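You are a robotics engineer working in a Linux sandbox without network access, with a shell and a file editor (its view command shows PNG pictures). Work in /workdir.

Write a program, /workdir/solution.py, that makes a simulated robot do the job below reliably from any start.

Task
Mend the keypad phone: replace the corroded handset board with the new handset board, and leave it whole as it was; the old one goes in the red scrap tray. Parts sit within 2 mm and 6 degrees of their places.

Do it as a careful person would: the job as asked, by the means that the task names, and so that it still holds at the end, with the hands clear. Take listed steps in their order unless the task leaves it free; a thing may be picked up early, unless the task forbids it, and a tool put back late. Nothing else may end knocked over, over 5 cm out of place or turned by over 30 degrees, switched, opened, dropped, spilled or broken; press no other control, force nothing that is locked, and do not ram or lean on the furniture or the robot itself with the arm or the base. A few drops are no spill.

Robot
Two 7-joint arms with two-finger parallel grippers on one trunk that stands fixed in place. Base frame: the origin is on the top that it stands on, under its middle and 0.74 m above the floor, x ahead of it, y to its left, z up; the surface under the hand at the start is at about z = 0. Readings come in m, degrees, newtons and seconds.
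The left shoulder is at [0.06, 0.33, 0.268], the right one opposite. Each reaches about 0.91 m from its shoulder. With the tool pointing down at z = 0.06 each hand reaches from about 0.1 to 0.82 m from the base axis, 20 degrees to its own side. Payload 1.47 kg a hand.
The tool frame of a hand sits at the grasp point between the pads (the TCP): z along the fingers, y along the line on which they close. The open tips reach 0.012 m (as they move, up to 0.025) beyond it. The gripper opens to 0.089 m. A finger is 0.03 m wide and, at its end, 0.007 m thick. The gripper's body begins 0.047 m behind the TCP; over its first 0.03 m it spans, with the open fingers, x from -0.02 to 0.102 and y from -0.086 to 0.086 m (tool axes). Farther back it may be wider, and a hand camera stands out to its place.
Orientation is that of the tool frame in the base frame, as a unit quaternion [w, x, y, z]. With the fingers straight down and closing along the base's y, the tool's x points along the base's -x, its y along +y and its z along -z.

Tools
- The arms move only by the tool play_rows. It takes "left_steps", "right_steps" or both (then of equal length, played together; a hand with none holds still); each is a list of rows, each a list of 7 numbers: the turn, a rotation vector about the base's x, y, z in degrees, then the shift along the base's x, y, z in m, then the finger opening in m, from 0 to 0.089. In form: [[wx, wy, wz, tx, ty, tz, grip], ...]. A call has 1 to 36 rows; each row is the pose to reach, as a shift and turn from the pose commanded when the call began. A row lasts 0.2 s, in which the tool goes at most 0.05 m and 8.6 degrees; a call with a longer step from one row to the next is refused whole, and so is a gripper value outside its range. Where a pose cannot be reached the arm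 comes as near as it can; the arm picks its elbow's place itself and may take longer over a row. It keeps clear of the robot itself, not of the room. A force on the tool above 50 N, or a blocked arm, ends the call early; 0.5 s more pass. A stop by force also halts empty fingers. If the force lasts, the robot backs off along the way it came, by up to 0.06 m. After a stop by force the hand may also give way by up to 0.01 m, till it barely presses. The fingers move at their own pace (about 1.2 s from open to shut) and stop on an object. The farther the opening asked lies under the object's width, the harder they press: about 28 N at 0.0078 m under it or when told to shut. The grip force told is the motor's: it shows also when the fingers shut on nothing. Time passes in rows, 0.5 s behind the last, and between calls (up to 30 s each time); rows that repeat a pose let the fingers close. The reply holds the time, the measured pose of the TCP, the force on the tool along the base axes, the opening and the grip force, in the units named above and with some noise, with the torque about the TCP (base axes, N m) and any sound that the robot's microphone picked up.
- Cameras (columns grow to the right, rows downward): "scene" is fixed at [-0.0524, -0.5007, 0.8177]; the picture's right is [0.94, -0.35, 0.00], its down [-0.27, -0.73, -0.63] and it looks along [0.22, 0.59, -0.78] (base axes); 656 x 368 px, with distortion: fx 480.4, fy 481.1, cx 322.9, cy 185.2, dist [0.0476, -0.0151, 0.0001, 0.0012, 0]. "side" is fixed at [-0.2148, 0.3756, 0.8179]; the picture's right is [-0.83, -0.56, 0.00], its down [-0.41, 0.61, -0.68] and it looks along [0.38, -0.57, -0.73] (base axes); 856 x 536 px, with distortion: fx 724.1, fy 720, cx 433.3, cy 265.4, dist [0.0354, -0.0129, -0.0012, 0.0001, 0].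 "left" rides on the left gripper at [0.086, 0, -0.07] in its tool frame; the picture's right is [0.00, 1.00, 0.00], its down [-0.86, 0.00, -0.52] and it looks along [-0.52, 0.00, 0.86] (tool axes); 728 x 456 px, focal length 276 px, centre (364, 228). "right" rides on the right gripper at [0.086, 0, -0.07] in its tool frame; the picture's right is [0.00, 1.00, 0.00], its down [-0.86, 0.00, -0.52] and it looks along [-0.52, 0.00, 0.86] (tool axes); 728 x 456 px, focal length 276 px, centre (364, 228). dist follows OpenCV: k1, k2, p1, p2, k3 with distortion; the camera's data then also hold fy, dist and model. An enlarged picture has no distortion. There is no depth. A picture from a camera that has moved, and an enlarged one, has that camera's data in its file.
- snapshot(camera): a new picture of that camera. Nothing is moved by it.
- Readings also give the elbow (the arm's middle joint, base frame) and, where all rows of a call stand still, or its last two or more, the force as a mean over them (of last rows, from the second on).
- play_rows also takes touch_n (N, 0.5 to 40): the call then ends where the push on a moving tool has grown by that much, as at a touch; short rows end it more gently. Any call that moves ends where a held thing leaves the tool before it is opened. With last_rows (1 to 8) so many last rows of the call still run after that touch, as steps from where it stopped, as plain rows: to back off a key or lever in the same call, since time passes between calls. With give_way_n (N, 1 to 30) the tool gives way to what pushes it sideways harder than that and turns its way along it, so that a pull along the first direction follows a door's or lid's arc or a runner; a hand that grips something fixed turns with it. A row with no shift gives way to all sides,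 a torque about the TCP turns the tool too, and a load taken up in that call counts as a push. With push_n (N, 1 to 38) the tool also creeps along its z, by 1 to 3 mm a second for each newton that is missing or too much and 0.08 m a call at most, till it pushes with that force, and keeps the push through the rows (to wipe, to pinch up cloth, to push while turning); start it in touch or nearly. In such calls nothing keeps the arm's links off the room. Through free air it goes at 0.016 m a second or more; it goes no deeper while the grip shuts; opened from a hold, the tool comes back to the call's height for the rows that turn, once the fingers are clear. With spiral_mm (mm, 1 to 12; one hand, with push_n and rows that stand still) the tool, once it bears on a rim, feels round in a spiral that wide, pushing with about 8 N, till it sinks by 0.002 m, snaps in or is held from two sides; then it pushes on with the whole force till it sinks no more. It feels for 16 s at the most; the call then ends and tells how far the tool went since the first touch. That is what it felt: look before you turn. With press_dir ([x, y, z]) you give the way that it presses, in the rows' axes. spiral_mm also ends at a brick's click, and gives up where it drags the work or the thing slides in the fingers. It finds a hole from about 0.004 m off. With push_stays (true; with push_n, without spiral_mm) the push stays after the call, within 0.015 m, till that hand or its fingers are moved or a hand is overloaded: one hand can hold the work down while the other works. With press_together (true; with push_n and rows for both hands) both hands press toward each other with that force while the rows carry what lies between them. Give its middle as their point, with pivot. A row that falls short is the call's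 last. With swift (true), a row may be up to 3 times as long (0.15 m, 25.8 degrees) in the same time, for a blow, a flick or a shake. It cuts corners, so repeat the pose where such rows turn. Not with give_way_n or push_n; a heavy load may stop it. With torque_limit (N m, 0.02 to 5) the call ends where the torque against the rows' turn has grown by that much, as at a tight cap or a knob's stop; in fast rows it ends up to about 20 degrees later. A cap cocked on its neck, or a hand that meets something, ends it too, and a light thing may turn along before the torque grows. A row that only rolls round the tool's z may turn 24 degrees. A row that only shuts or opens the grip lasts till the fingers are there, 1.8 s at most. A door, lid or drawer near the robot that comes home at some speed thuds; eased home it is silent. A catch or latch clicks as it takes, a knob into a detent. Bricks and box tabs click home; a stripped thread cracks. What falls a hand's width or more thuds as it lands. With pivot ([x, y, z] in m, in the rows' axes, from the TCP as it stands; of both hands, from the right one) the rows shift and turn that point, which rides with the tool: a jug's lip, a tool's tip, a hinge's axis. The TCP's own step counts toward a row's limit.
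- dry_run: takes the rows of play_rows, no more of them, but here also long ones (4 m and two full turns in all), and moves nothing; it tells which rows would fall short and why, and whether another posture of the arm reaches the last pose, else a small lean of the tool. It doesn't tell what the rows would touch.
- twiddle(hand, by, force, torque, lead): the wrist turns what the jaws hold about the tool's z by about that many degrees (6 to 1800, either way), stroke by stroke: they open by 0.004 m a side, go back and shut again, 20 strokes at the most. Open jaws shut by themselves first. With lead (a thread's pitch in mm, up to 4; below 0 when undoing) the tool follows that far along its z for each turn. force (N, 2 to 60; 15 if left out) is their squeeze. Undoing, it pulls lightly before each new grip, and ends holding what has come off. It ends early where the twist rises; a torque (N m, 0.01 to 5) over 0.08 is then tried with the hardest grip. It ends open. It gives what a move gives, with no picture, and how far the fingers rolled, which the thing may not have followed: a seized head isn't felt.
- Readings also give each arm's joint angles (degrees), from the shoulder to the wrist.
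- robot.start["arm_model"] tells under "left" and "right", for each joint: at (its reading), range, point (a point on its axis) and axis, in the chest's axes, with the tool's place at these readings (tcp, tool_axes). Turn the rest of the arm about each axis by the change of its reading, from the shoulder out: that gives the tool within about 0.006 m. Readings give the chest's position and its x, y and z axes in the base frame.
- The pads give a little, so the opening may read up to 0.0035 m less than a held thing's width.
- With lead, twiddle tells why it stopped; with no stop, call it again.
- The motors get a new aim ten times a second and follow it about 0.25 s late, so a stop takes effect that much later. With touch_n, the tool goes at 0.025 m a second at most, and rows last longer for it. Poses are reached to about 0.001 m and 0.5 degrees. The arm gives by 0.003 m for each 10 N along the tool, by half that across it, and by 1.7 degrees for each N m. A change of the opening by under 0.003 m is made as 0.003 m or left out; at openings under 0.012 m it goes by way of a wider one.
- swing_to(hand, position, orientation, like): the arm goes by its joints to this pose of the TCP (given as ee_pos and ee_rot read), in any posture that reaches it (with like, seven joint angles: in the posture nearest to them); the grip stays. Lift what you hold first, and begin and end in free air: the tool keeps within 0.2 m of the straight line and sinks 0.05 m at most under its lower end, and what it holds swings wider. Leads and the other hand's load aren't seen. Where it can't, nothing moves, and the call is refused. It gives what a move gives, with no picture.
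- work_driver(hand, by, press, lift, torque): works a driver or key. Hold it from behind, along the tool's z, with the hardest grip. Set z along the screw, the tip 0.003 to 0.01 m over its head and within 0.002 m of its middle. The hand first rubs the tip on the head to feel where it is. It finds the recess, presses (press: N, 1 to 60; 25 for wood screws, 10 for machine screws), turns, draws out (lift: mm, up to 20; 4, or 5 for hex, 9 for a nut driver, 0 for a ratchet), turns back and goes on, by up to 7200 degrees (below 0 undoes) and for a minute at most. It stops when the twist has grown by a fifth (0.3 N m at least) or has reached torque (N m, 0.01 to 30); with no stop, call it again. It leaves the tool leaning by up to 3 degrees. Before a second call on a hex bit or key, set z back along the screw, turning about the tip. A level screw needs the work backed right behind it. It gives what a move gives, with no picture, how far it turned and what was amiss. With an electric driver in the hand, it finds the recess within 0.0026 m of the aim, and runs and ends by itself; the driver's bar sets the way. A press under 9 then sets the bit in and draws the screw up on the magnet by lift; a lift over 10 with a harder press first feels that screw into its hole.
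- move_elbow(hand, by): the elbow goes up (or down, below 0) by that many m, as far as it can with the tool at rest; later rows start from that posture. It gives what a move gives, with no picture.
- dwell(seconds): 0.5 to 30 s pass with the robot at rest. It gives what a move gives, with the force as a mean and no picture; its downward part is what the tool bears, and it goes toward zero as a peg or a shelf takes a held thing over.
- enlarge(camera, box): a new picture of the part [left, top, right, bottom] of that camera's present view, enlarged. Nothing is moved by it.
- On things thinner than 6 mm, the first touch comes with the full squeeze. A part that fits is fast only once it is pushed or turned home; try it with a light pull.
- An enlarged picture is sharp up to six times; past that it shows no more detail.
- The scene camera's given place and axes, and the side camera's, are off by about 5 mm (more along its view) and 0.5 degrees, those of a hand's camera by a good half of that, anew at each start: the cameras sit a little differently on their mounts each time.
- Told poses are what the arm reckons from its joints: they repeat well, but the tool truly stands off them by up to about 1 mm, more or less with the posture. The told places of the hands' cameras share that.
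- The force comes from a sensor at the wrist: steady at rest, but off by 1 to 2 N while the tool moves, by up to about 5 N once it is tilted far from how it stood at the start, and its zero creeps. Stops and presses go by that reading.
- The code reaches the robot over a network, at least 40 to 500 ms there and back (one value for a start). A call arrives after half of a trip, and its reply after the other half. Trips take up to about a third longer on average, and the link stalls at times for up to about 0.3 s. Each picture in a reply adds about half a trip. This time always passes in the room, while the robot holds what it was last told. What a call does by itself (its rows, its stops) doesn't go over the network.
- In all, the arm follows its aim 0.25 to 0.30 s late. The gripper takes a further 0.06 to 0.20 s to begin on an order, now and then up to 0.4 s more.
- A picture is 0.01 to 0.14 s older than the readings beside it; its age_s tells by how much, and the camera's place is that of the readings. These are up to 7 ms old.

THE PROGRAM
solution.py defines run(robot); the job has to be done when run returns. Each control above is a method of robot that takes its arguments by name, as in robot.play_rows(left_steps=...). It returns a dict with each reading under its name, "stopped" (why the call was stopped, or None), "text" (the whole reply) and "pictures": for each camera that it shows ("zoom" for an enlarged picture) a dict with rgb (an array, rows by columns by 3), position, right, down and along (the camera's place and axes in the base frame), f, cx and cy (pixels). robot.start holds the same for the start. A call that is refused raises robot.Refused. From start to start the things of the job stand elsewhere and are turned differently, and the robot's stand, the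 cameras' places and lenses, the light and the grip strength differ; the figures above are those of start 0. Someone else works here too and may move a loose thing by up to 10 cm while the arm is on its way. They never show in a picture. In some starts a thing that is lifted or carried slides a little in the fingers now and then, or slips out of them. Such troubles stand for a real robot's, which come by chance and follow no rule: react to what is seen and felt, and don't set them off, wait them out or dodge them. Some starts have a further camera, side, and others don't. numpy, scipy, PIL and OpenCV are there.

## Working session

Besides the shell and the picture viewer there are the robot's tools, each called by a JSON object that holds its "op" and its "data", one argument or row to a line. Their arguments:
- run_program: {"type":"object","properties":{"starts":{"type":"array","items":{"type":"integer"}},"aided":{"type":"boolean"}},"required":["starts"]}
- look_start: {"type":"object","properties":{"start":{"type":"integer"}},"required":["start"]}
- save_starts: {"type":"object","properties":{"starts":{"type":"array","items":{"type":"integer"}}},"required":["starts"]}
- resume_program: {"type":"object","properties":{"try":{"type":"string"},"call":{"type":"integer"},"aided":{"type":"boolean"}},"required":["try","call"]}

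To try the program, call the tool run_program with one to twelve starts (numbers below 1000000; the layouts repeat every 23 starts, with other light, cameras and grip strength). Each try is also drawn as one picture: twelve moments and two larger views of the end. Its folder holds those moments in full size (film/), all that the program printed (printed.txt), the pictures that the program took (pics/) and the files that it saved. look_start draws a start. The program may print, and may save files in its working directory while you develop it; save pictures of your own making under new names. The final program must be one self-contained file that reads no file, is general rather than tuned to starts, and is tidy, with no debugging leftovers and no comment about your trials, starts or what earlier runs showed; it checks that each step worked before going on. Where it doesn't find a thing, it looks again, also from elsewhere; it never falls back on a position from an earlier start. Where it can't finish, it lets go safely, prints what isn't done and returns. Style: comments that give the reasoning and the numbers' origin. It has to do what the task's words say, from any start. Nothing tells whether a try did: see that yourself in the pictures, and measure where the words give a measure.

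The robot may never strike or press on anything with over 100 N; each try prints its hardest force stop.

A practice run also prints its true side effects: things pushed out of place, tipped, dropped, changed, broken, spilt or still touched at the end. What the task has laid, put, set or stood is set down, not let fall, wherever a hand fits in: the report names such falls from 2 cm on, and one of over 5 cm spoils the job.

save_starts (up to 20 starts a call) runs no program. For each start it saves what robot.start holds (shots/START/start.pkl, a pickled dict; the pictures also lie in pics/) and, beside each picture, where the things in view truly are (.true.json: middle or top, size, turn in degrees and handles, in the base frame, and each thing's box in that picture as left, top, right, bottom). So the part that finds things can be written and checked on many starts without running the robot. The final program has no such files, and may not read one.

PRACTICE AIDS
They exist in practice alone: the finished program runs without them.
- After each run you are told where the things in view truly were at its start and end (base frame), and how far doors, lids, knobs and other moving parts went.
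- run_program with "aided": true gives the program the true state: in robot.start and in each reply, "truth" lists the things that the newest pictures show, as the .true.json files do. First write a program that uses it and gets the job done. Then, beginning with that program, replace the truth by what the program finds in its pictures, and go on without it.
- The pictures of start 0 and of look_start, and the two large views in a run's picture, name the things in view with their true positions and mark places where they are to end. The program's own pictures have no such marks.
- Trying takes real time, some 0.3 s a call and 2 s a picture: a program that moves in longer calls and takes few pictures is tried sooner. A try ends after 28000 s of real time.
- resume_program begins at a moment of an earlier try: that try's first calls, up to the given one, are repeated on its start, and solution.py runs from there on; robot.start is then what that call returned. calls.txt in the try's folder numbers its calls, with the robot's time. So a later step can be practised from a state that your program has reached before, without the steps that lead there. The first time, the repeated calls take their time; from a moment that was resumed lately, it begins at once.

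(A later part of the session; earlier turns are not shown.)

```bash
mkdir -p /workdir/dev; cd /workdir; cat > dev/lib.py <<'E'
import numpy as np, cv2, pickle
from scipy.spatial.transform import Rotation as Rot
def q2R(q): return Rot.from_quat([q[1],q[2],q[3],q[0]])
def R2q(r):
    x,y,z,w=r.as_quat(); return [float(w),float(x),float(y),float(z)]
DOWN=q2R([0,0,1,0])
def ori(yaw=0,pitch=0,roll=0):
    return Rot.from_euler('z',yaw,degrees=True)*Rot.from_euler('y',pitch,degrees=True)*Rot.from_euler('x',roll,degrees=True)*DOWN
class Arm:
    def __init__(s,robot,side):
        s.r=robot; s.side=side; st=robot.start; s.last=st
        s.p=np.array(st[side+'_ee_pos']); s.R=q2R(st[side+'_ee_rot']); s.g=min(0.089,st[side+'_grip_width'])
    def show(s,o,tag=''):
        k=s.side
        print(tag,k,'t',o['clock'],'p',o[k+'_ee_pos'],'q',o[k+'_ee_rot'],'F',o[k+'_contact_force'],'T',o[k+'_torque'],'w',o[k+'_grip_width'],o[k+'_finger_force'],'J',o[k+'_joint angles'],'stop',o['stopped'])
        extra=[l for l in o['text'].split('\n') if not l.startswith(('left_','right_','clock','chest'))]
        if extra: print('    ',extra)
    def sync(s,o):
        s.p=np.array(o[s.side+'_ee_pos']); s.R=q2R(o[s.side+'_ee_rot'])
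    def go(s,p=None,R=None,g=None,step=0.03,ang=7,hold=0,tag='',**kw):
        p=s.p.copy() if p is None else np.array(p,float); R=s.R if R is None else R
        if g is not None: s.g=g
        d=p-s.p; w=(R*s.R.inv()).as_rotvec(degrees=True)
        n=int(max(1,np.ceil(np.linalg.norm(d)/step),np.ceil(np.linalg.norm(w)/ang)))
        if n+hold>36:
            s.go(s.p+d/2,Rot.from_rotvec(w/2,degrees=True)*s.R,step=step,ang=ang,tag=tag,**kw)
            return s.go(p,R,step=step,ang=ang,hold=hold,tag=tag,**kw)
        rows=[[*(w*min(i,n)/n),*(d*min(i,n)/n),s.g] for i in range(1,n+1+hold)]
        o=s.r.play_rows(**{s.side+'_steps':[[float(x) for x in r] for r in rows]},**kw)
        s.last=o; s.show(o,tag)
        if o['stopped']: s.sync(o)
        else: s.p=p; s.R=R
        return o
    def by(s,d,**kw): return s.go(s.p+np.array(d),**kw)
def save(name,pic):
    cv2.imwrite(name+'.png',pic['rgb'][:,:,::-1])
    pickle.dump(pic,open(name+'.pkl','wb'))
def zoom(robot,cam,box,name):
    o=robot.enlarge(camera=cam,box=[int(b) for b in box]); save(name,o['pictures']['zoom']); return o['pictures']['zoom']
def snap(robot,cam,name):
    o=robot.snapshot(camera=cam); save(name,o['pictures'][cam]); return o['pictures'][cam]
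def proj(pic,P):
    d=np.asarray(P,float)-np.array(pic['position'])
    z=d@np.array(pic['along'])
    return np.stack([pic['cx']+pic['f']*(d@np.array(pic['right']))/z, pic['cy']+pic.get('fy',pic['f'])*(d@np.array(pic['down']))/z],-1)
def zoom_at(robot,cam,pic,P,half,name):
    u,v=proj(pic,P); H,W=pic['rgb'].shape[:2]
    hh=half*H/W
    return zoom(robot,cam,[max(0,u-half),max(0,v-hh),min(W,u+half),min(H,v+hh)],name)
E
cat > dev/mk.sh <<'E'
#!/bin/bash
cat /workdir/dev/lib.py "$1" > /workdir/solution.py
E
chmod +x dev/mk.sh
cat > dev/e1.py <<'E'
def run(robot):
    L=Arm(robot,'left'); R=Arm(robot,'right')
    o=L.go([0.36,0.122,0.30],tag='up')
    print(o.keys(), o['pictures'].keys())
    o=L.go([0.33,0.122,0.26],ori(0,-25),tag='leaf')
    p=snap(robot,'left','leaf')
    z=zoom(robot,'left',[100,0,630,330],'leafz')
    print({k:(v if k!='rgb' else v.shape) for k,v in z.items()})
    for i,(x,y) in enumerate([(120,10),(280,10),(440,10),(120,120),(280,120),(440,120)]):
        zoom(robot,'left',[x,y,x+200,y+125],f'leaf{i}')
    L.go([0.26,0.0,0.24],ori(0,0),tag='o')
    o=L.go([0.21,0.0,0.13],ori(0,0),tag='phone')
    p=snap(robot,'left','ph')
    zoom_at(robot,'left',p,[0.19,0,0.03],130,'phz')
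    sp=robot.start['pictures']
    L.go([0.26,0.185,0.2],ori(0,0),tag='o')
    zoom_at(robot,'side',sp['side'],[0.19,0,0.03],72,'side_ph')
    zoom_at(robot,'scene',sp['scene'],[0.19,0,0.03],55,'scene_ph')
    zoom_at(robot,'side',sp['side'],[0.108,-0.139,0.03],72,'side_nb')
    o=L.go([0.21,0.185,0.13],ori(0,0),tag='rest')
    p=snap(robot,'left','rest')
E
dev/mk.sh dev/e1.py
```

```text
(no output)
```

{"op": "run_program", "data": {
  "starts": [0],
  "aided": true
}}

```text
start 0: the program ran to its end; ended at 23 s after 20 calls; force stops 0; side effects: none; picture: runs/003_start0/film.png
truly, at the start (base frame, m): new handset board middle [0.108, -0.139, 0.015], turned -98.0 degrees; keypad middle [0.163, 0.0, 0.031], turned -90.0 degrees; small display middle [0.211, 0.0, 0.029], turned -90.0 degrees; front cover middle [0.19, 0.0, 0.029], turned -90.0 degrees; scrap top [0.27, -0.207, 0.006], turned -84.0 degrees; leaflet middle [0.486, 0.122, 0.133], turned -89.0 degrees; red scrap tray middle [0.27, -0.207, 0.015], turned -84.0 degrees; washer middle [0.247, -0.447, 0.015], turned -90.0 degrees; washer middle [0.247, -0.492, 0.015], turned -90.0 degrees; clamp jaw middle [0.18, -0.451, 0.015], turned -90.0 degrees; purple board rest middle [0.103, -0.176, 0.008], turned -98.0 degrees; cream cover rest middle [0.185, 0.185, 0.008], turned -90.0 degrees; thumb nut middle [0.247, -0.56, 0.014], turned -90.0 degrees; grey clamp rest middle [0.185, -0.515, 0.008], turned -90.0 degrees
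truly, at the end (base frame, m): new handset board middle [0.108, -0.139, 0.015], turned -98.0 degrees; keypad middle [0.163, 0.0, 0.031], turned -90.0 degrees; small display middle [0.211, 0.0, 0.029], turned -90.0 degrees; front cover middle [0.19, 0.0, 0.029], turned -90.0 degrees; scrap top [0.27, -0.207, 0.006], turned -84.0 degrees; cream cover rest middle [0.185, 0.185, 0.008], turned -90.0 degrees; leaflet middle [0.486, 0.122, 0.133], turned -89.0 degrees; red scrap tray middle [0.27, -0.207, 0.015], turned -84.0 degrees; mended orange phone middle [0.15, 0.465, 0.008], turned -90.0 degrees; washer middle [0.247, -0.447, 0.015], turned -90.0 degrees; washer middle [0.247, -0.492, 0.015], turned -90.0 degrees; purple board rest middle [0.103, -0.176, 0.008], turned -98.0 degrees; clamp jaw middle [0.18, -0.451, 0.015], turned -90.0 degrees; brown return box inner wall middle [0.15, 0.577, 0.002], turned to -0.0 degrees (shut 90.0, open 0.0); thumb nut middle [0.247, -0.56, 0.014], turned -90.0 degrees; grey clamp rest middle [0.185, -0.515, 0.008], turned -90.0 degrees
truly, parts that move: brown return box inner wall turns from 90 (shut) to 0 (open) degrees: -0 at the start, -0 to -0 on the way, -0 at the end
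up left t 2.6 p [0.3605, 0.122, 0.2998] q [0.0, 0.0, 1.0, 0.0] F [0.1, -0.1, -0.1] T [0.02, 0.02, 0.0] w 0.0887 0.0 J [22.7, -22.5, 10.0, 126.9, 3.9, 75.3, -149.0] stop None
     ["left joints allow a turn about the tool's z of: [30.0, -360.0]"]
dict_keys(['stopped', 'text', 'clock', 'left_ee_pos', 'left_ee_rot', 'left_contact_force', 'left_torque', 'left_grip_width', 'left_finger_force', 'left_joint angles', 'left_elbow', 'right_ee_pos', 'right_ee_rot', 'right_contact_force', 'right_torque', 'right_grip_width', 'right_finger_force', 'right_joint angles', 'right_elbow', "left joints allow a turn about the tool's z of", 'chest position', 'chest axes', 'truth', 'pictures']) dict_keys([])
leaf left t 5.3 p [0.3297, 0.1215, 0.2604] q [0.217, -0.002, 0.976, 0.0] F [0.1, -0.1, 0.1] T [0.01, 0.03, 0.01] w 0.0887 0.1 J [24.6, -44.3, 20.2, 153.9, -3.3, 49.5, -136.4] stop None
     ["left joints allow a turn about the tool's z of: [90.0, -300.0]"]
{'position': array([0.222 , 0.1212, 0.2871]), 'right': array([-0.0027,  1.    , -0.0017]), 'down': array([0.5566, 0.003 , 0.8308]), 'along': array([ 0.8308,  0.0013, -0.5566]), 'f': 379.2, 'cx': 362.6, 'cy': 313.2, 'age_s': 0.032, 'rgb': (456, 728, 3)}
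o left t 13.1 p [0.2606, 0.0003, 0.2399] q [0.0, -0.001, 1.0, 0.001] F [0.1, 0.0, -0.2] T [0.0, 0.02, 0.0] w 0.0887 0.0 J [28.8, -18.6, 27.2, 131.6, 9.2, 65.3, -129.0] stop None
     ["left joints allow a turn about the tool's z of: [50.0, -340.0]"]
phone left t 15.0 p [0.2098, 0.0009, 0.1298] q [-0.001, -0.001, 1.0, 0.002] F [0.1, 0.0, -0.3] T [0.0, 0.01, 0.0] w 0.0887 0.1 J [32.5, -14.2, 33.2, 147.1, 10.8, 45.7, -122.7] stop None
     ["left joints allow a turn about the tool's z of: [50.0, -340.0]"]
o left t 18.7 p [0.2599, 0.1856, 0.1998] q [0.0, -0.001, 1.0, 0.0] F [0.0, 0.0, -0.2] T [0.01, 0.0, 0.0] w 0.0887 0.1 J [26.6, -46.5, 8.2, 159.0, 6.5, 67.4, -150.1] stop None
     ["left joints allow a turn about the tool's z of: [100.0, -290.0]"]
rest left t 22.0 p [0.2105, 0.1854, 0.1294] q [0.001, -0.001, 1.0, 0.002] F [0.0, 0.1, -0.2] T [-0.01, 0.0, 0.0] w 0.0887 0.0 J [32.3, -53.3, 13.7, 173.4, 12.5, 59.7, -145.7] stop None
     ["left joints allow a turn about the tool's z of: [100.0, -360.0]"]
```

```bash
cd /workdir; ls -R runs/003_start0 | head -70; cat runs/003_start0/calls.txt | cut -c1-200 | head -30
```

```text
runs/003_start0:
calls.txt
film
film.png
leaf.pkl
leaf.png
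leaf0.pkl
leaf0.png
leaf1.pkl
leaf1.png
leaf2.pkl
leaf2.png
leaf3.pkl
leaf3.png
leaf4.pkl
leaf4.png
leaf5.pkl
leaf5.png
leafz.pkl
leafz.png
ph.pkl
ph.png
phz.pkl
phz.png
pics
printed.txt
rest.pkl
rest.png
scene_ph.pkl
scene_ph.png
side_nb.pkl
side_nb.png
side_ph.pkl
side_ph.png
solution.py

runs/003_start0/film:
00_0s.png
01_0s.png
02_5s.png
03_5s.png
04_5s.png
05_13s.png
06_13s.png
07_19s.png
08_19s.png
09_19s.png
10_23s.png
11_23s.png

runs/003_start0/pics:
000_left.json
000_left.png
000_right.json
000_right.png
000_scene.json
000_scene.png
000_side.json
000_side.png
004_left.json
004_left.png
005_zoom.json
005_zoom.png
006_zoom.json
006_zoom.png
007_zoom.json
007_zoom.png
008_zoom.json
008_zoom.png
009_zoom.json
1 2.6 s play_rows
2 5.3 s play_rows
3 5.8 s snapshot
4 6.4 s enlarge
5 7.0 s enlarge
6 7.6 s enlarge
7 8.3 s enlarge
8 8.9 s enlarge
9 9.5 s enlarge
10 10.2 s enlarge
11 13.1 s play_rows
12 15.0 s play_rows
13 15.4 s snapshot
14 16.0 s enlarge
15 18.7 s play_rows
16 19.1 s enlarge
17 19.7 s enlarge
18 20.2 s enlarge
19 22.0 s play_rows
20 22.4 s snapshot
```

View /workdir/runs/003_start0/film.png

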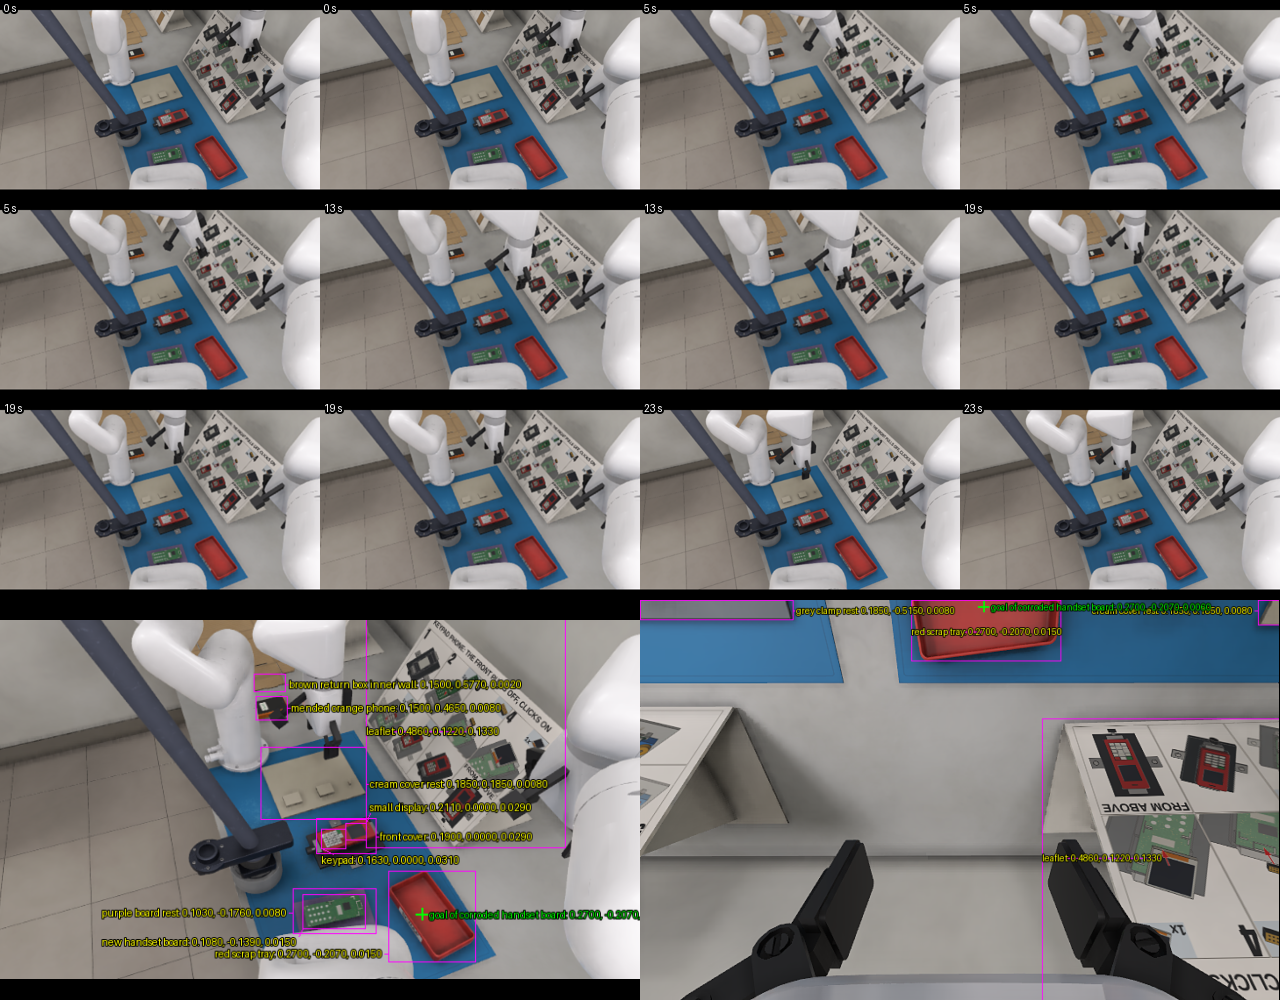

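```bash
cd /workdir; cat > dev/mont.py <<'E'
import sys,cv2,numpy as np
# usage: mont.py out cols [-r] [-s scale] files...
a=sys.argv[1:]; out=a.pop(0); cols=int(a.pop(0)); rot=False; sc=1
while a[0].startswith('-'):
    o=a.pop(0)
    if o=='-r': rot=True
    if o=='-s': sc=float(a.pop(0))
ims=[]
for f in a:
    im=cv2.imread(f)
    if im is None: print('missing',f); continue
    if rot: im=im[::-1,::-1].copy()
    if sc!=1: im=cv2.resize(im,None,fx=sc,fy=sc,interpolation=cv2.INTER_AREA if sc<1 else cv2.INTER_CUBIC)
    cv2.putText(im,'/'.join(f.split('/')[-2:]),(4,14),0,0.45,(0,255,255),1); ims.append(im)
h=max(i.shape[0] for i in ims); w=max(i.shape[1] for i in ims)
rows=(len(ims)+cols-1)//cols
M=np.zeros((rows*h,cols*w,3),np.uint8)
for k,i in enumerate(ims): M[k//cols*h:k//cols*h+i.shape[0],k%cols*w:k%cols*w+i.shape[1]]=i
cv2.imwrite(out,M)
E
cd runs/003_start0; python3 ../../dev/mont.py ../../pics/m.png 2 -r leaf.png leafz.png leaf5.png leaf4.png leaf2.png leaf1.png;  python3 ../../dev/mont.py ../../pics/m2.png 2 ph.png phz.png side_ph.png scene_ph.png side_nb.png rest.png
```

```text
(no output)
```

View /workdir/pics/m.png

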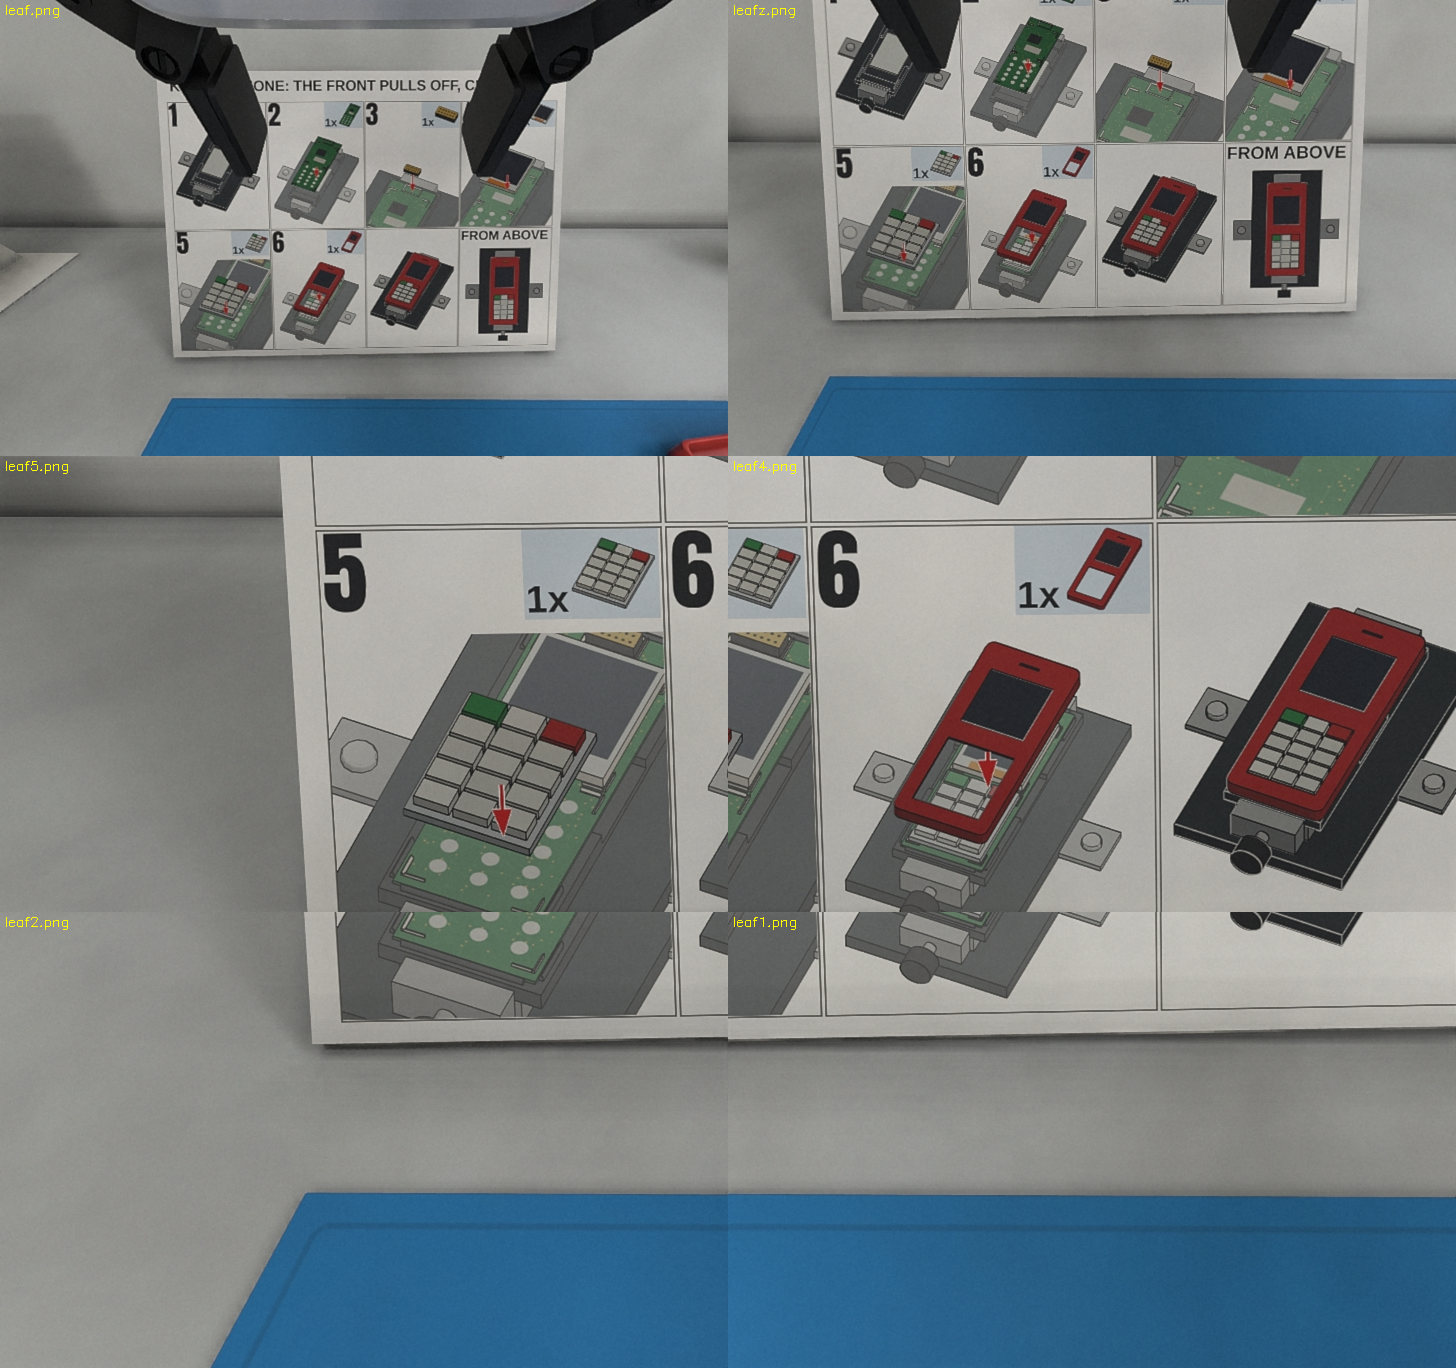

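View /workdir/pics/m2.png

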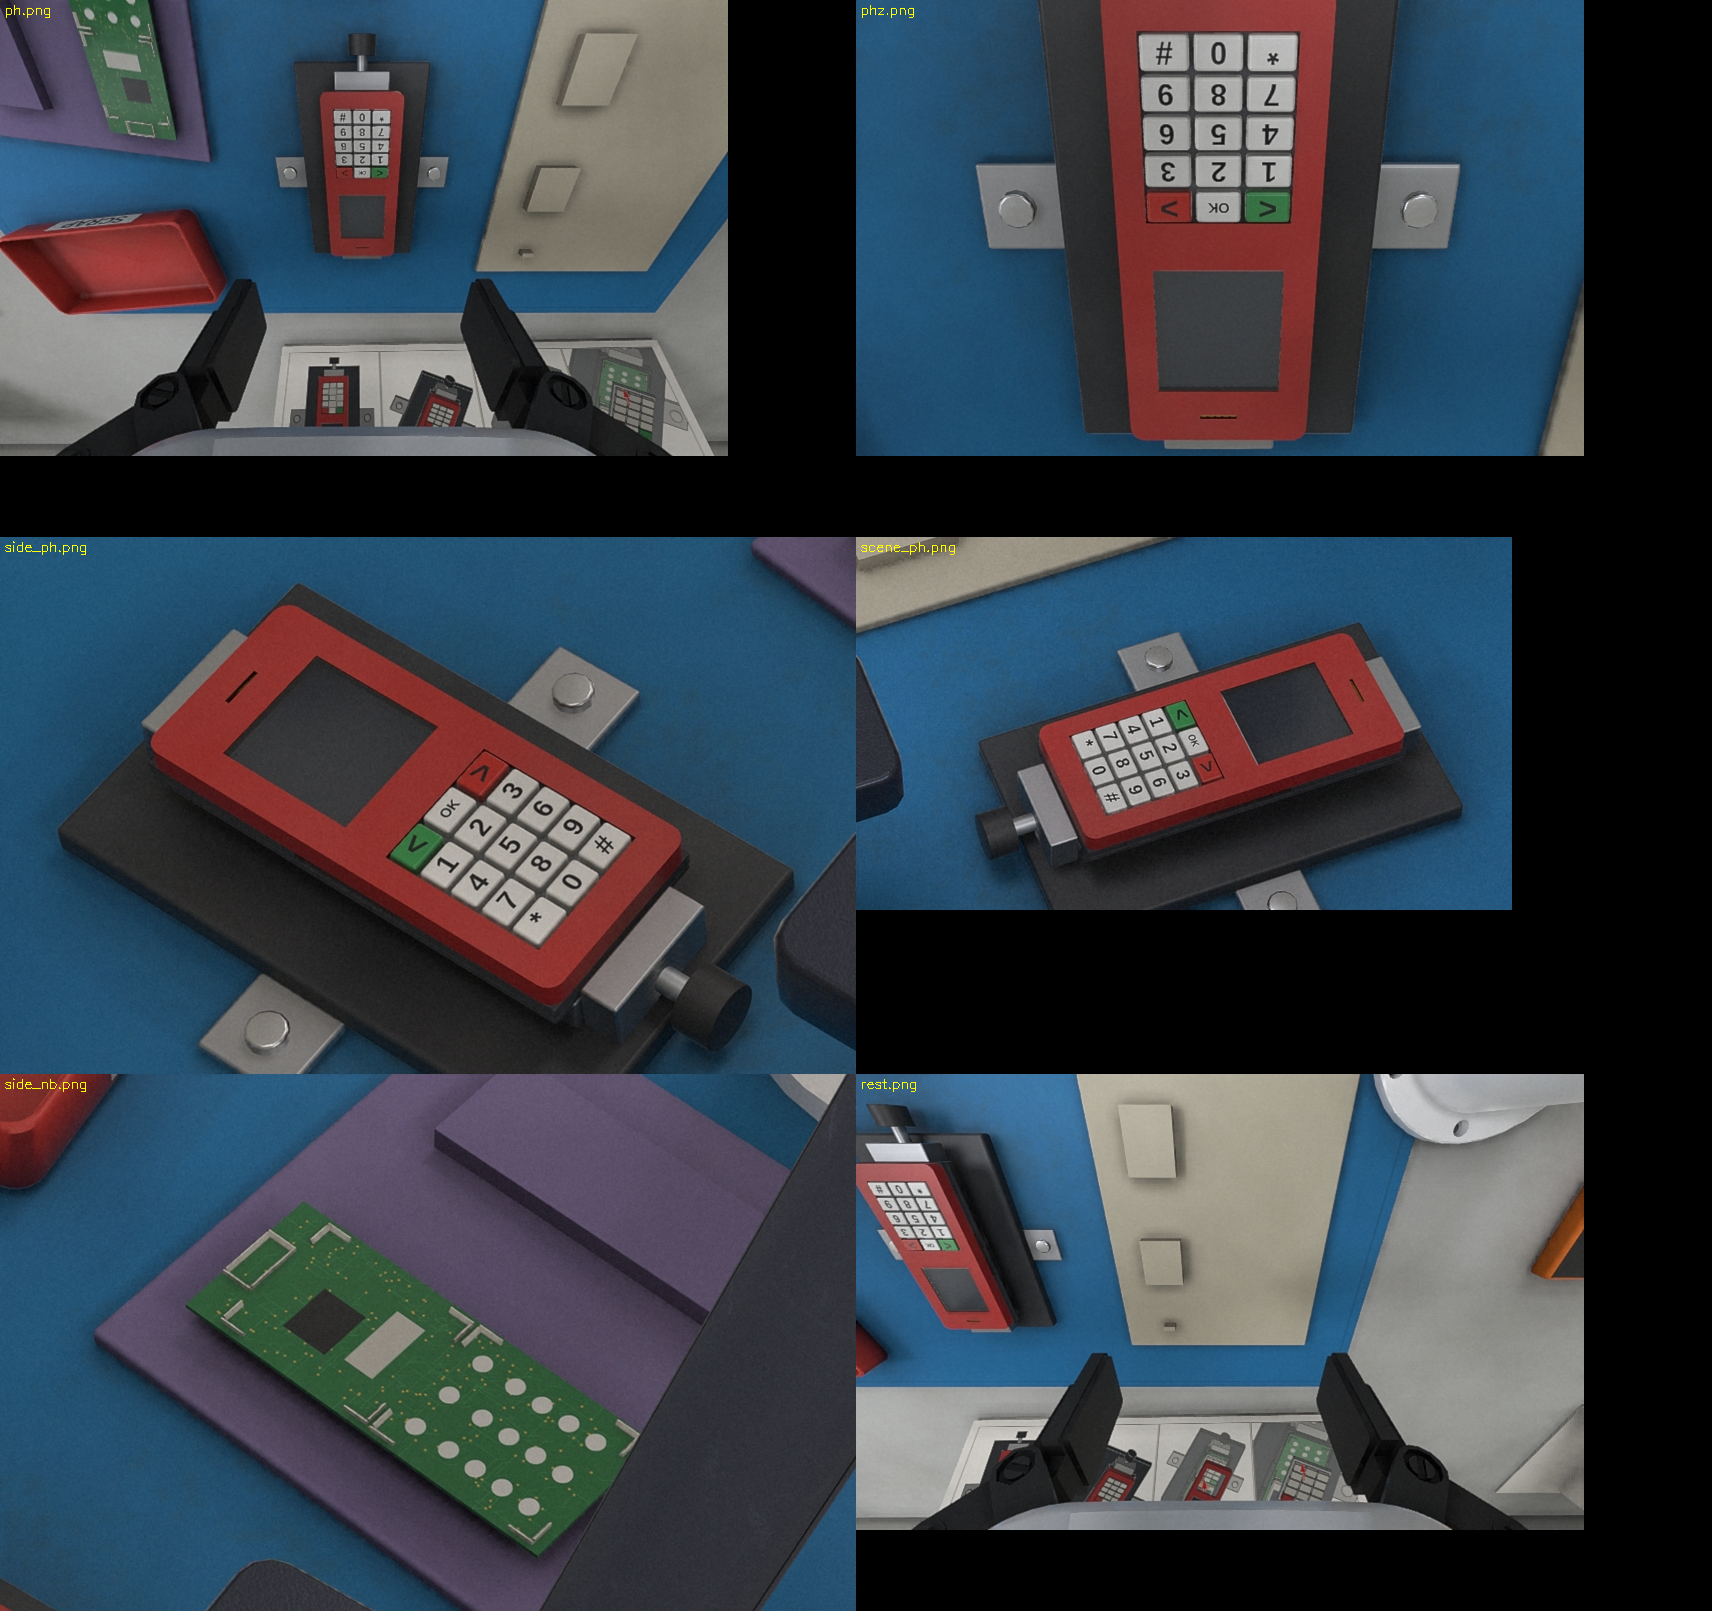

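```bash
cd /workdir; cat > dev/e2.py <<'E'
def run(robot):
    L=Arm(robot,'left'); R=Arm(robot,'right')
    o=L.go([0.36,0.122,0.32],tag='up')
    o=L.go([0.34,0.122,0.33],ori(0,-35),tag='leaf')
    p=snap(robot,'left','leaf')
    for i,y in enumerate([0.27,0.17,0.07,-0.03]):
        zoom_at(robot,'left',p,[0.50,y,0.175],75,f'leaf{i}')
    L.go([0.33,0.25,0.30],ori(0,0),tag='o')
    R.go([0.30,-0.2,0.25],tag='r')
    # low view of the phone's side from the right
    R.go([0.21,-0.15,0.14],ori(80,0),tag='r')
    R.go([0.19,-0.07,0.075],ori(90,-30),tag='r')
    p=snap(robot,'right','s1')
    zoom_at(robot,'right',p,[0.19,-0.02,0.025],130,'s1z')
    zoom_at(robot,'right',p,[0.16,-0.02,0.025],61,'s1z1')
    zoom_at(robot,'right',p,[0.22,-0.02,0.025],61,'s1z2')
    R.go([0.19,-0.12,0.16],ori(90,0),tag='r')
    R.go([0.19,-0.12,0.2],ori(150,0),tag='r')
    p=snap(robot,'right','pole')
    R.go([0.2,-0.12,0.2],ori(150,-35),tag='r')
    p=snap(robot,'right','pole2')
E
dev/mk.sh dev/e2.py
```

```text
(no output)
```

{"op": "run_program", "data": {
  "starts": [0],
  "aided": true
}}

```text
start 0: the program ran to its end; ended at 25 s after 20 calls; force stops 0; side effects: none; picture: runs/004_start0/film.png
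truly, at the start (base frame, m): new handset board middle [0.108, -0.139, 0.015], turned -98.0 degrees; keypad middle [0.163, 0.0, 0.031], turned -90.0 degrees; small display middle [0.211, 0.0, 0.029], turned -90.0 degrees; front cover middle [0.19, 0.0, 0.029], turned -90.0 degrees; scrap top [0.27, -0.207, 0.006], turned -84.0 degrees; leaflet middle [0.486, 0.122, 0.133], turned -89.0 degrees; red scrap tray middle [0.27, -0.207, 0.015], turned -84.0 degrees; washer middle [0.247, -0.447, 0.015], turned -90.0 degrees; washer middle [0.247, -0.492, 0.015], turned -90.0 degrees; clamp jaw middle [0.18, -0.451, 0.015], turned -90.0 degrees; purple board rest middle [0.103, -0.176, 0.008], turned -98.0 degrees; cream cover rest middle [0.185, 0.185, 0.008], turned -90.0 degrees; thumb nut middle [0.247, -0.56, 0.014], turned -90.0 degrees; grey clamp rest middle [0.185, -0.515, 0.008], turned -90.0 degrees
truly, at the end (base frame, m): new handset board middle [0.108, -0.139, 0.015], turned -98.0 degrees; keypad middle [0.163, 0.0, 0.031], turned -90.0 degrees; small display middle [0.211, 0.0, 0.029], turned -90.0 degrees; receiver capsule middle [0.239, 0.0, 0.029], turned -90.0 degrees; front cover middle [0.19, 0.0, 0.029], turned -90.0 degrees; scrap top [0.27, -0.207, 0.006], turned -84.0 degrees; purple board rest middle [0.103, -0.176, 0.008], turned -98.0 degrees; red scrap tray middle [0.27, -0.207, 0.015], turned -84.0 degrees; leaflet middle [0.486, 0.122, 0.133], turned -89.0 degrees; cream cover rest middle [0.185, 0.185, 0.008], turned -90.0 degrees; clamp jaw middle [0.18, -0.451, 0.015], turned -90.0 degrees; washer middle [0.247, -0.447, 0.015], turned -90.0 degrees; mended orange phone middle [0.15, 0.465, 0.008], turned -90.0 degrees; washer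 middle [0.247, -0.492, 0.015], turned -90.0 degrees; grey clamp rest middle [0.185, -0.515, 0.008], turned -90.0 degrees
, 3.9, 78.6, -148.9] stop None
     ["left joints allow a turn about the tool's z of: [30.0, -360.0]"]
leaf left t 3.9 p [0.3404, 0.1224, 0.3294] q [0.301, -0.001, 0.954, 0.001] F [0.1, -0.2, -0.1] T [0.03, 0.0, 0.02] w 0.0887 0.1 J [23.1, -49.9, 21.1, 149.5, -8.0, 51.4, -135.3] stop None
     ["left joints allow a turn about the tool's z of: [70.0, -280.0]"]
o left t 8.9 p [0.3292, 0.2499, 0.3] q [0.001, 0.001, 1.0, 0.0] F [0.3, 0.1, -0.4] T [-0.01, 0.05, 0.0] w 0.0887 0.0 J [23.3, -39.8, -4.8, 139.1, -3.2, 80.4, -160.1] stop None
     ["left joints allow a turn about the tool's z of: [100.0, -360.0]"]
r right t 10.7 p [0.2993, -0.2002, 0.249] q [0.002, 0.001, 1.0, 0.0] F [-0.1, 0.4, 0.2] T [-0.05, 0.0, -0.01] w 0.0887 0.1 J [71.3, -50.5, -32.3, 147.2, -25.0, 79.4, -125.7] stop None
     ["right joints allow a turn about the tool's z of: [360.0, -110.0]"]
r right t 14.1 p [0.2099, -0.15, 0.1402] q [-0.001, -0.643, 0.766, -0.001] F [-0.1, -0.1, 0.4] T [0.01, -0.03, 0.0] w 0.0887 0.0 J [100.8, -65.1, -49.9, 164.9, -45.9, 75.3, -171.0] stop None
     ["right joints allow a turn about the tool's z of: [360.0, -20.0]"]
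r right t 16.1 p [0.1896, -0.0703, 0.0747] q [-0.18, 0.684, -0.682, -0.183] F [-0.3, -0.1, 0.4] T [-0.04, -0.04, -0.04] w 0.0887 0.1 J [102.7, -62.8, -88.8, 175.2, -92.5, 33.6, -168.5] stop None
     ["right joints allow a turn about the tool's z of: [340.0, 0.0]"]
r right t 20.3 p [0.1895, -0.1198, 0.1601] q [0.003, -0.707, 0.708, 0.002] F [0.0, -0.1, 0.0] T [0.01, -0.01, 0.0] w 0.0887 0.1 J [115.1, -67.9, -50.9, 160.6, -46.9, 80.5, -169.9] stop None
     ["right joints allow a turn about the tool's z of: [360.0, -30.0]"]
r right t 22.5 p [0.1889, -0.1197, 0.1853] q [0.001, 0.892, -0.452, 0.002] F [-0.3, 0.1, -0.1] T [-0.01, -0.05, 0.0] w 0.0887 0.1 J [159.3, -115.7, -46.4, 151.2, -62.8, 133.0, -175.3] stop None
     ['right hand out of reach, approached as far as the arm can: row 6 (row 6: joint 2, 7 at its end (1 is at the shoulder); short by 0.002 m and 4.0 degrees)', "right joints allow a turn about the tool's z of: [360.0, 0.0]"]
r right t 24.2 p [0.188, -0.1197, 0.1862] q [0.002, 0.892, -0.452, -0.002] F [0.1, -0.1, 0.2] T [0.02, 0.0, 0.0] w 0.0887 0.0 J [159.4, -115.7, -46.3, 151.0, -62.4, 132.8, -175.1] stop None
     ['right hand out of reach, approached as far as the arm can: row 1 (row 1: joint 2, 7 at its end (1 is at the shoulder); short by 0.003 m and 7.0 degrees)', "right joints allow a turn about the tool's z of: [360.0, 0.0]"]
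```

```bash
cd /workdir/runs/004_start0; python3 ../../dev/mont.py ../../pics/m.png 2 -r leaf0.png leaf1.png leaf2.png leaf3.png;  python3 ../../dev/mont.py ../../pics/m2.png 2 -r s1.png s1z.png s1z1.png s1z2.png pole.png pole2.png
```

```text
(no output)
```

View /workdir/pics/m.png

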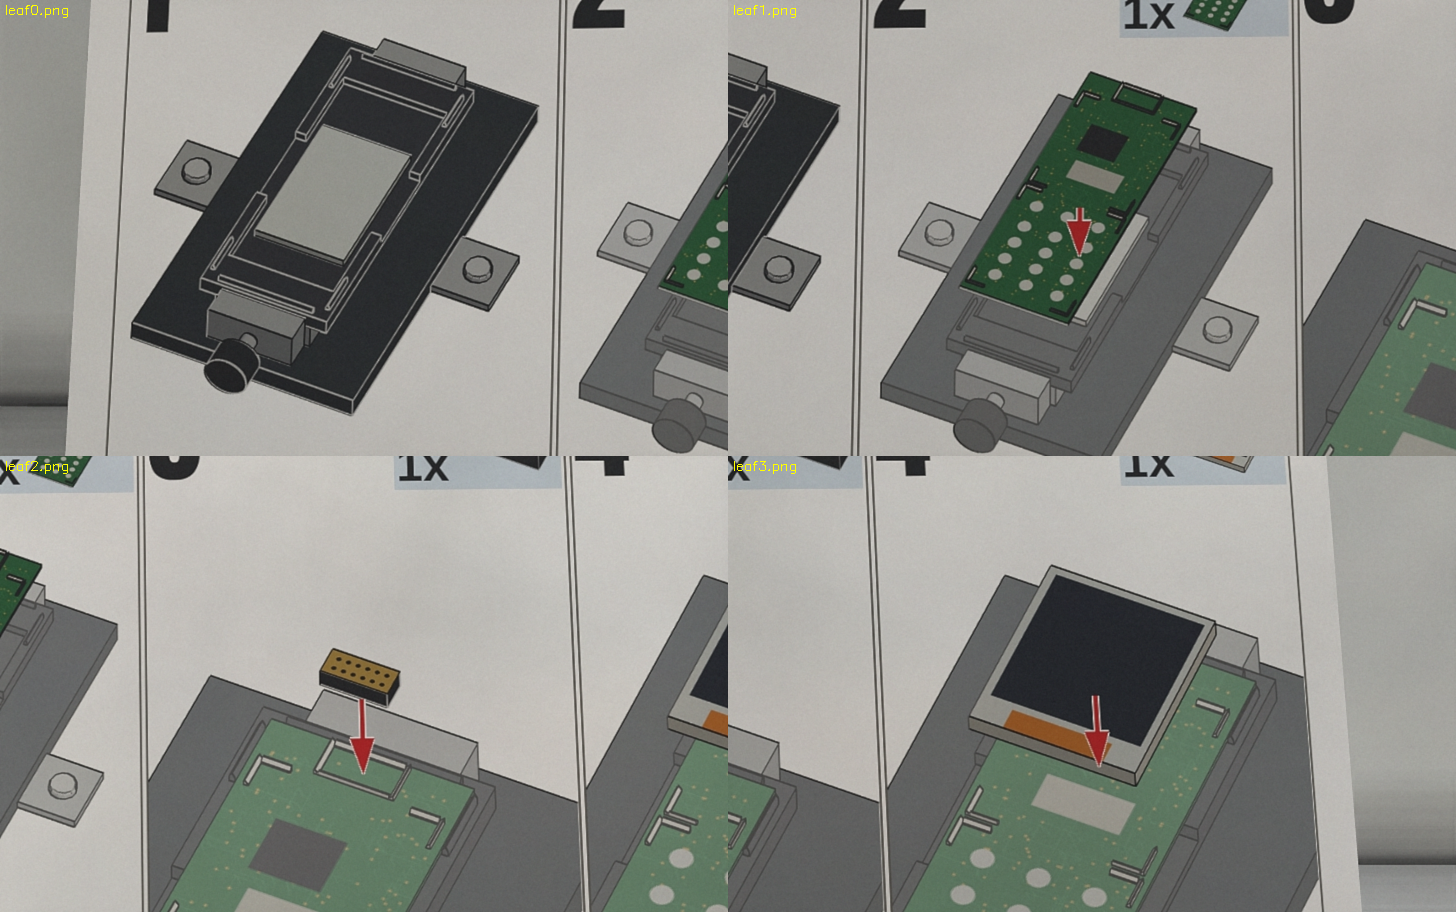

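View /workdir/pics/m2.png

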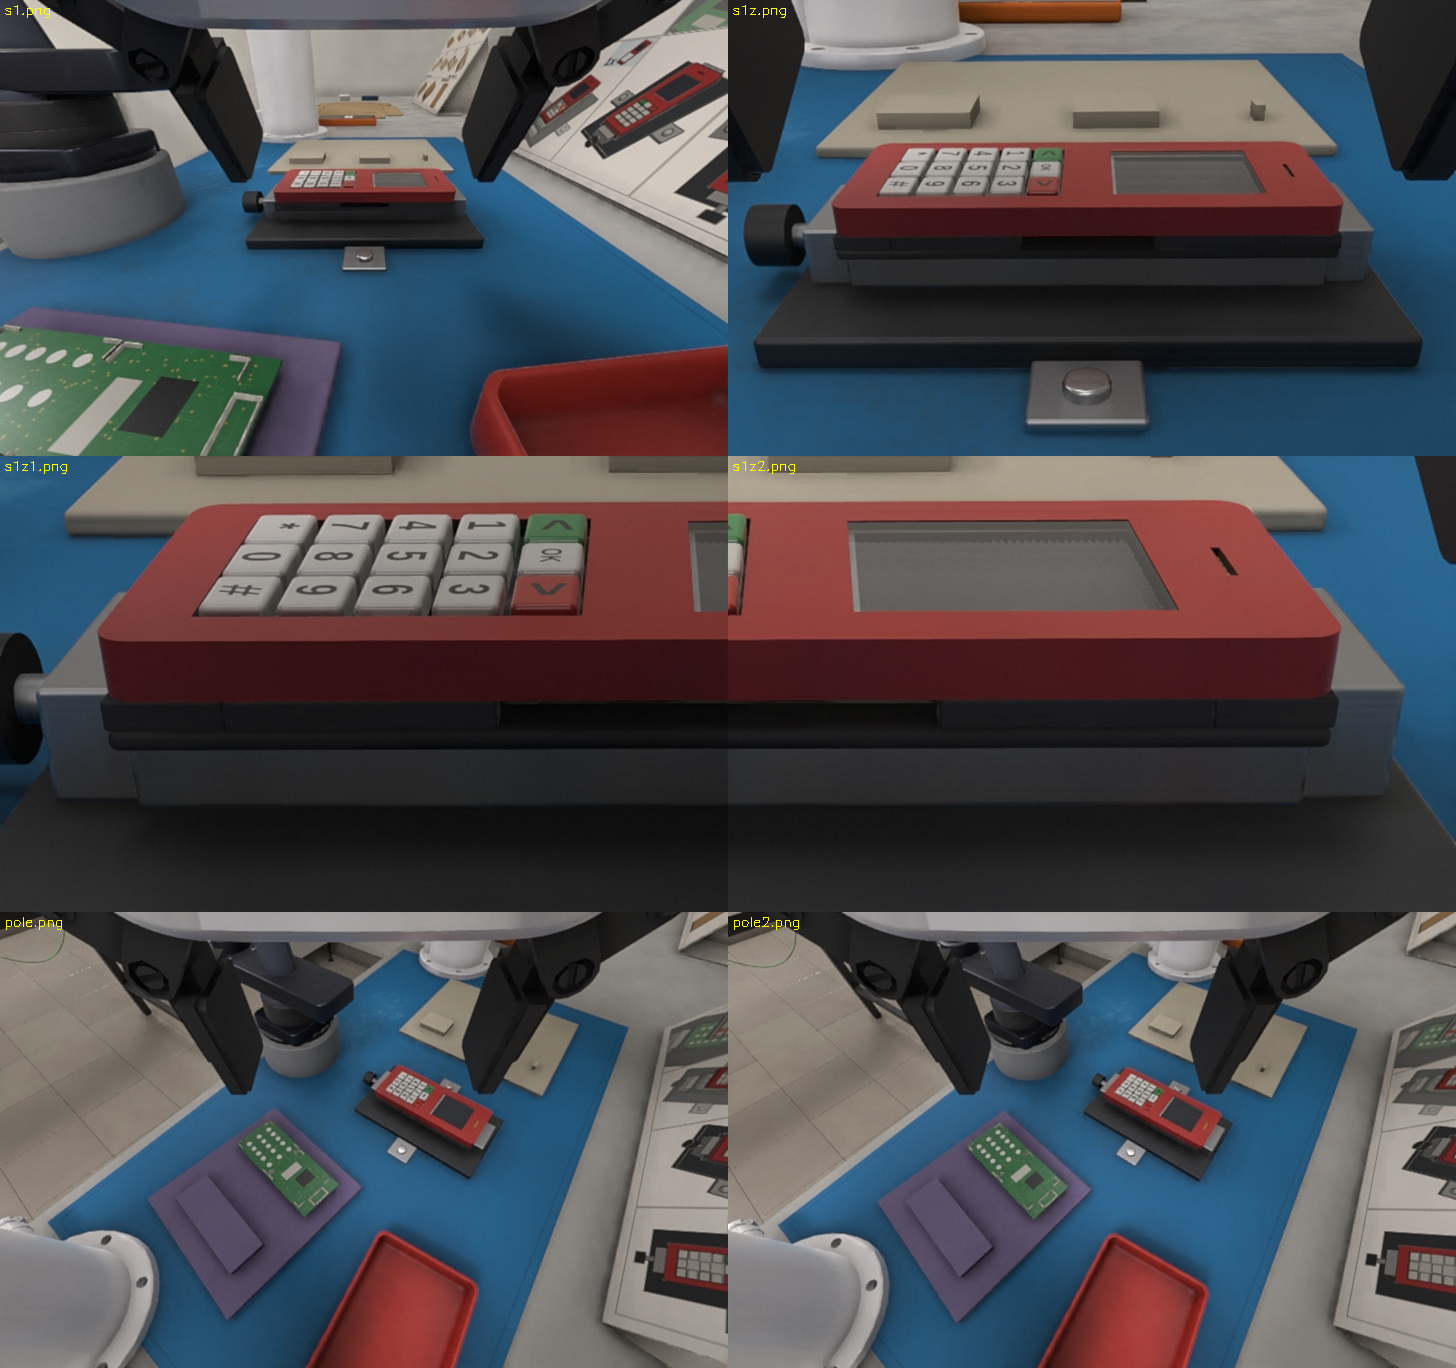

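```bash
cd /workdir; cat > dev/kin.py <<'E'
import numpy as np,pickle
from scipy.spatial.transform import Rotation as Rot
from scipy.optimize import least_squares
st=pickle.load(open('/workdir/shots/0/start.pkl','rb'))
def fk(side,q,pts=False):
    m=st['arm_model'][side]; R=np.eye(3); t=np.zeros(3); P=[]
    for a,p,ax,qi in zip(m['at'],m['point'],m['axis'],q):
        p=np.array(p); ax=np.array(ax)/np.linalg.norm(ax)
        P.append(R@p+t+[0,0,0.268])
        r=Rot.from_rotvec(ax*np.radians(qi-a)).as_matrix()
        t=t+R@(p-r@p); R=R@r
    pos=R@np.array(m['tcp'])+t+[0,0,0.268]; ori=R@np.array(m['tool_axes']).T
    return (pos,ori,np.array(P)) if pts else (pos,ori)
def ik(side,p,yaw,q0,w=1e-3):
    Rt=Rot.from_euler('z',yaw,degrees=True).as_matrix()@np.diag([-1,1,-1.])
    rg=np.array(st['arm_model'][side]['range'])
    def f(q):
        a,b=fk(side,q)
        return np.r_[(a-p)*1000,Rot.from_matrix(b@Rt.T).as_rotvec(degrees=True)*3,w*(q-q0)]
    s=least_squares(f,np.clip(q0,rg[:,0]+1,rg[:,1]-1),bounds=(rg[:,0],rg[:,1]))
    return s.x,np.linalg.norm(s.fun[:6])
if __name__=='__main__':
    np.set_printoptions(precision=3,suppress=True,linewidth=150)
    for yaw in(0,180):
      for p in [(0.19,0,0.05),(0.125,0.14,0.04),(0.185,0.215,0.03),(0.047,-0.147,0.037),(0.114,-0.145,0.037),(0.056,-0.118,0.037),(0.1,-0.2,0.037),(0.05,-0.2,0.037)]:
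        az=np.degrees(np.arctan2(p[1]+0.33,p[0]-0.06))
        q,e=ik('right',np.array(p),yaw,np.array([az,-20,0,150,0,50,az-180+(180 if yaw else 0)]),0.01)
        print(yaw,p,q.round(0),round(e,2),fk('right',q,True)[2][3])
E
python3 dev/kin.py
```

```text
0 (0.19, 0, 0.05) [  69.   -1.    0.  153.   -0.   28. -111.] 0.0 [ 0.078 -0.285  0.562]
0 (0.125, 0.14, 0.04) [ 82.  19.   0. 128.  -0.  34. -98.] 0.0 [ 0.08  -0.187  0.529]
0 (0.185, 0.215, 0.03) [  77.   33.    0.  107.   -0.   41. -103.] 0.0 [ 0.105 -0.133  0.487]
0 (0.047, -0.147, 0.037) [  57.  -58.   66.  181.   67.   58. -125.] 0.07 [-0.111 -0.502  0.441]
0 (0.114, -0.145, 0.037) [  44.  -43.   51.  181.   52.   42. -137.] 0.04 [-0.093 -0.423  0.506]
0 (0.056, -0.118, 0.037) [ 91. -28.   0. 180.   0.  28. -89.] 0.0 [ 0.062 -0.421  0.551]
0 (0.1, -0.2, 0.037) [  28. -116.   90.  181.   85.  120. -155.] 19.76 [-0.197 -0.408  0.14 ]
0 (0.05, -0.2, 0.037) [  50. -116.   89.  181.   83.  120. -134.] 22.63 [-0.151 -0.497  0.14 ]
180 (0.19, 0, 0.05) [ 69.  -1.   0. 153.  -0.  28.  69.] 0.0 [ 0.078 -0.285  0.562]
180 (0.125, 0.14, 0.04) [ 82.  19.   0. 128.  -0.  34.  82.] 0.0 [ 0.08  -0.188  0.529]
180 (0.185, 0.215, 0.03) [ 77.  32.   0. 107.  -0.  40.  77.] 0.0 [ 0.105 -0.133  0.487]
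180 (0.047, -0.147, 0.037) [ 56. -58.  66. 181.  67.  58.  55.] 0.07 [-0.112 -0.502  0.44 ]
180 (0.114, -0.145, 0.037) [ 44. -43.  51. 181.  52.  42.  43.] 0.04 [-0.093 -0.423  0.506]
180 (0.056, -0.118, 0.037) [ 91. -28.   0. 180.   0.  28.  91.] 0.0 [ 0.062 -0.422  0.551]
180 (0.1, -0.2, 0.037) [  28. -116.   90.  181.   85.  120.   25.] 19.8 [-0.197 -0.408  0.14 ]
180 (0.05, -0.2, 0.037) [  50. -116.   89.  181.   83.  120.   46.] 22.67 [-0.151 -0.497  0.14 ]
```

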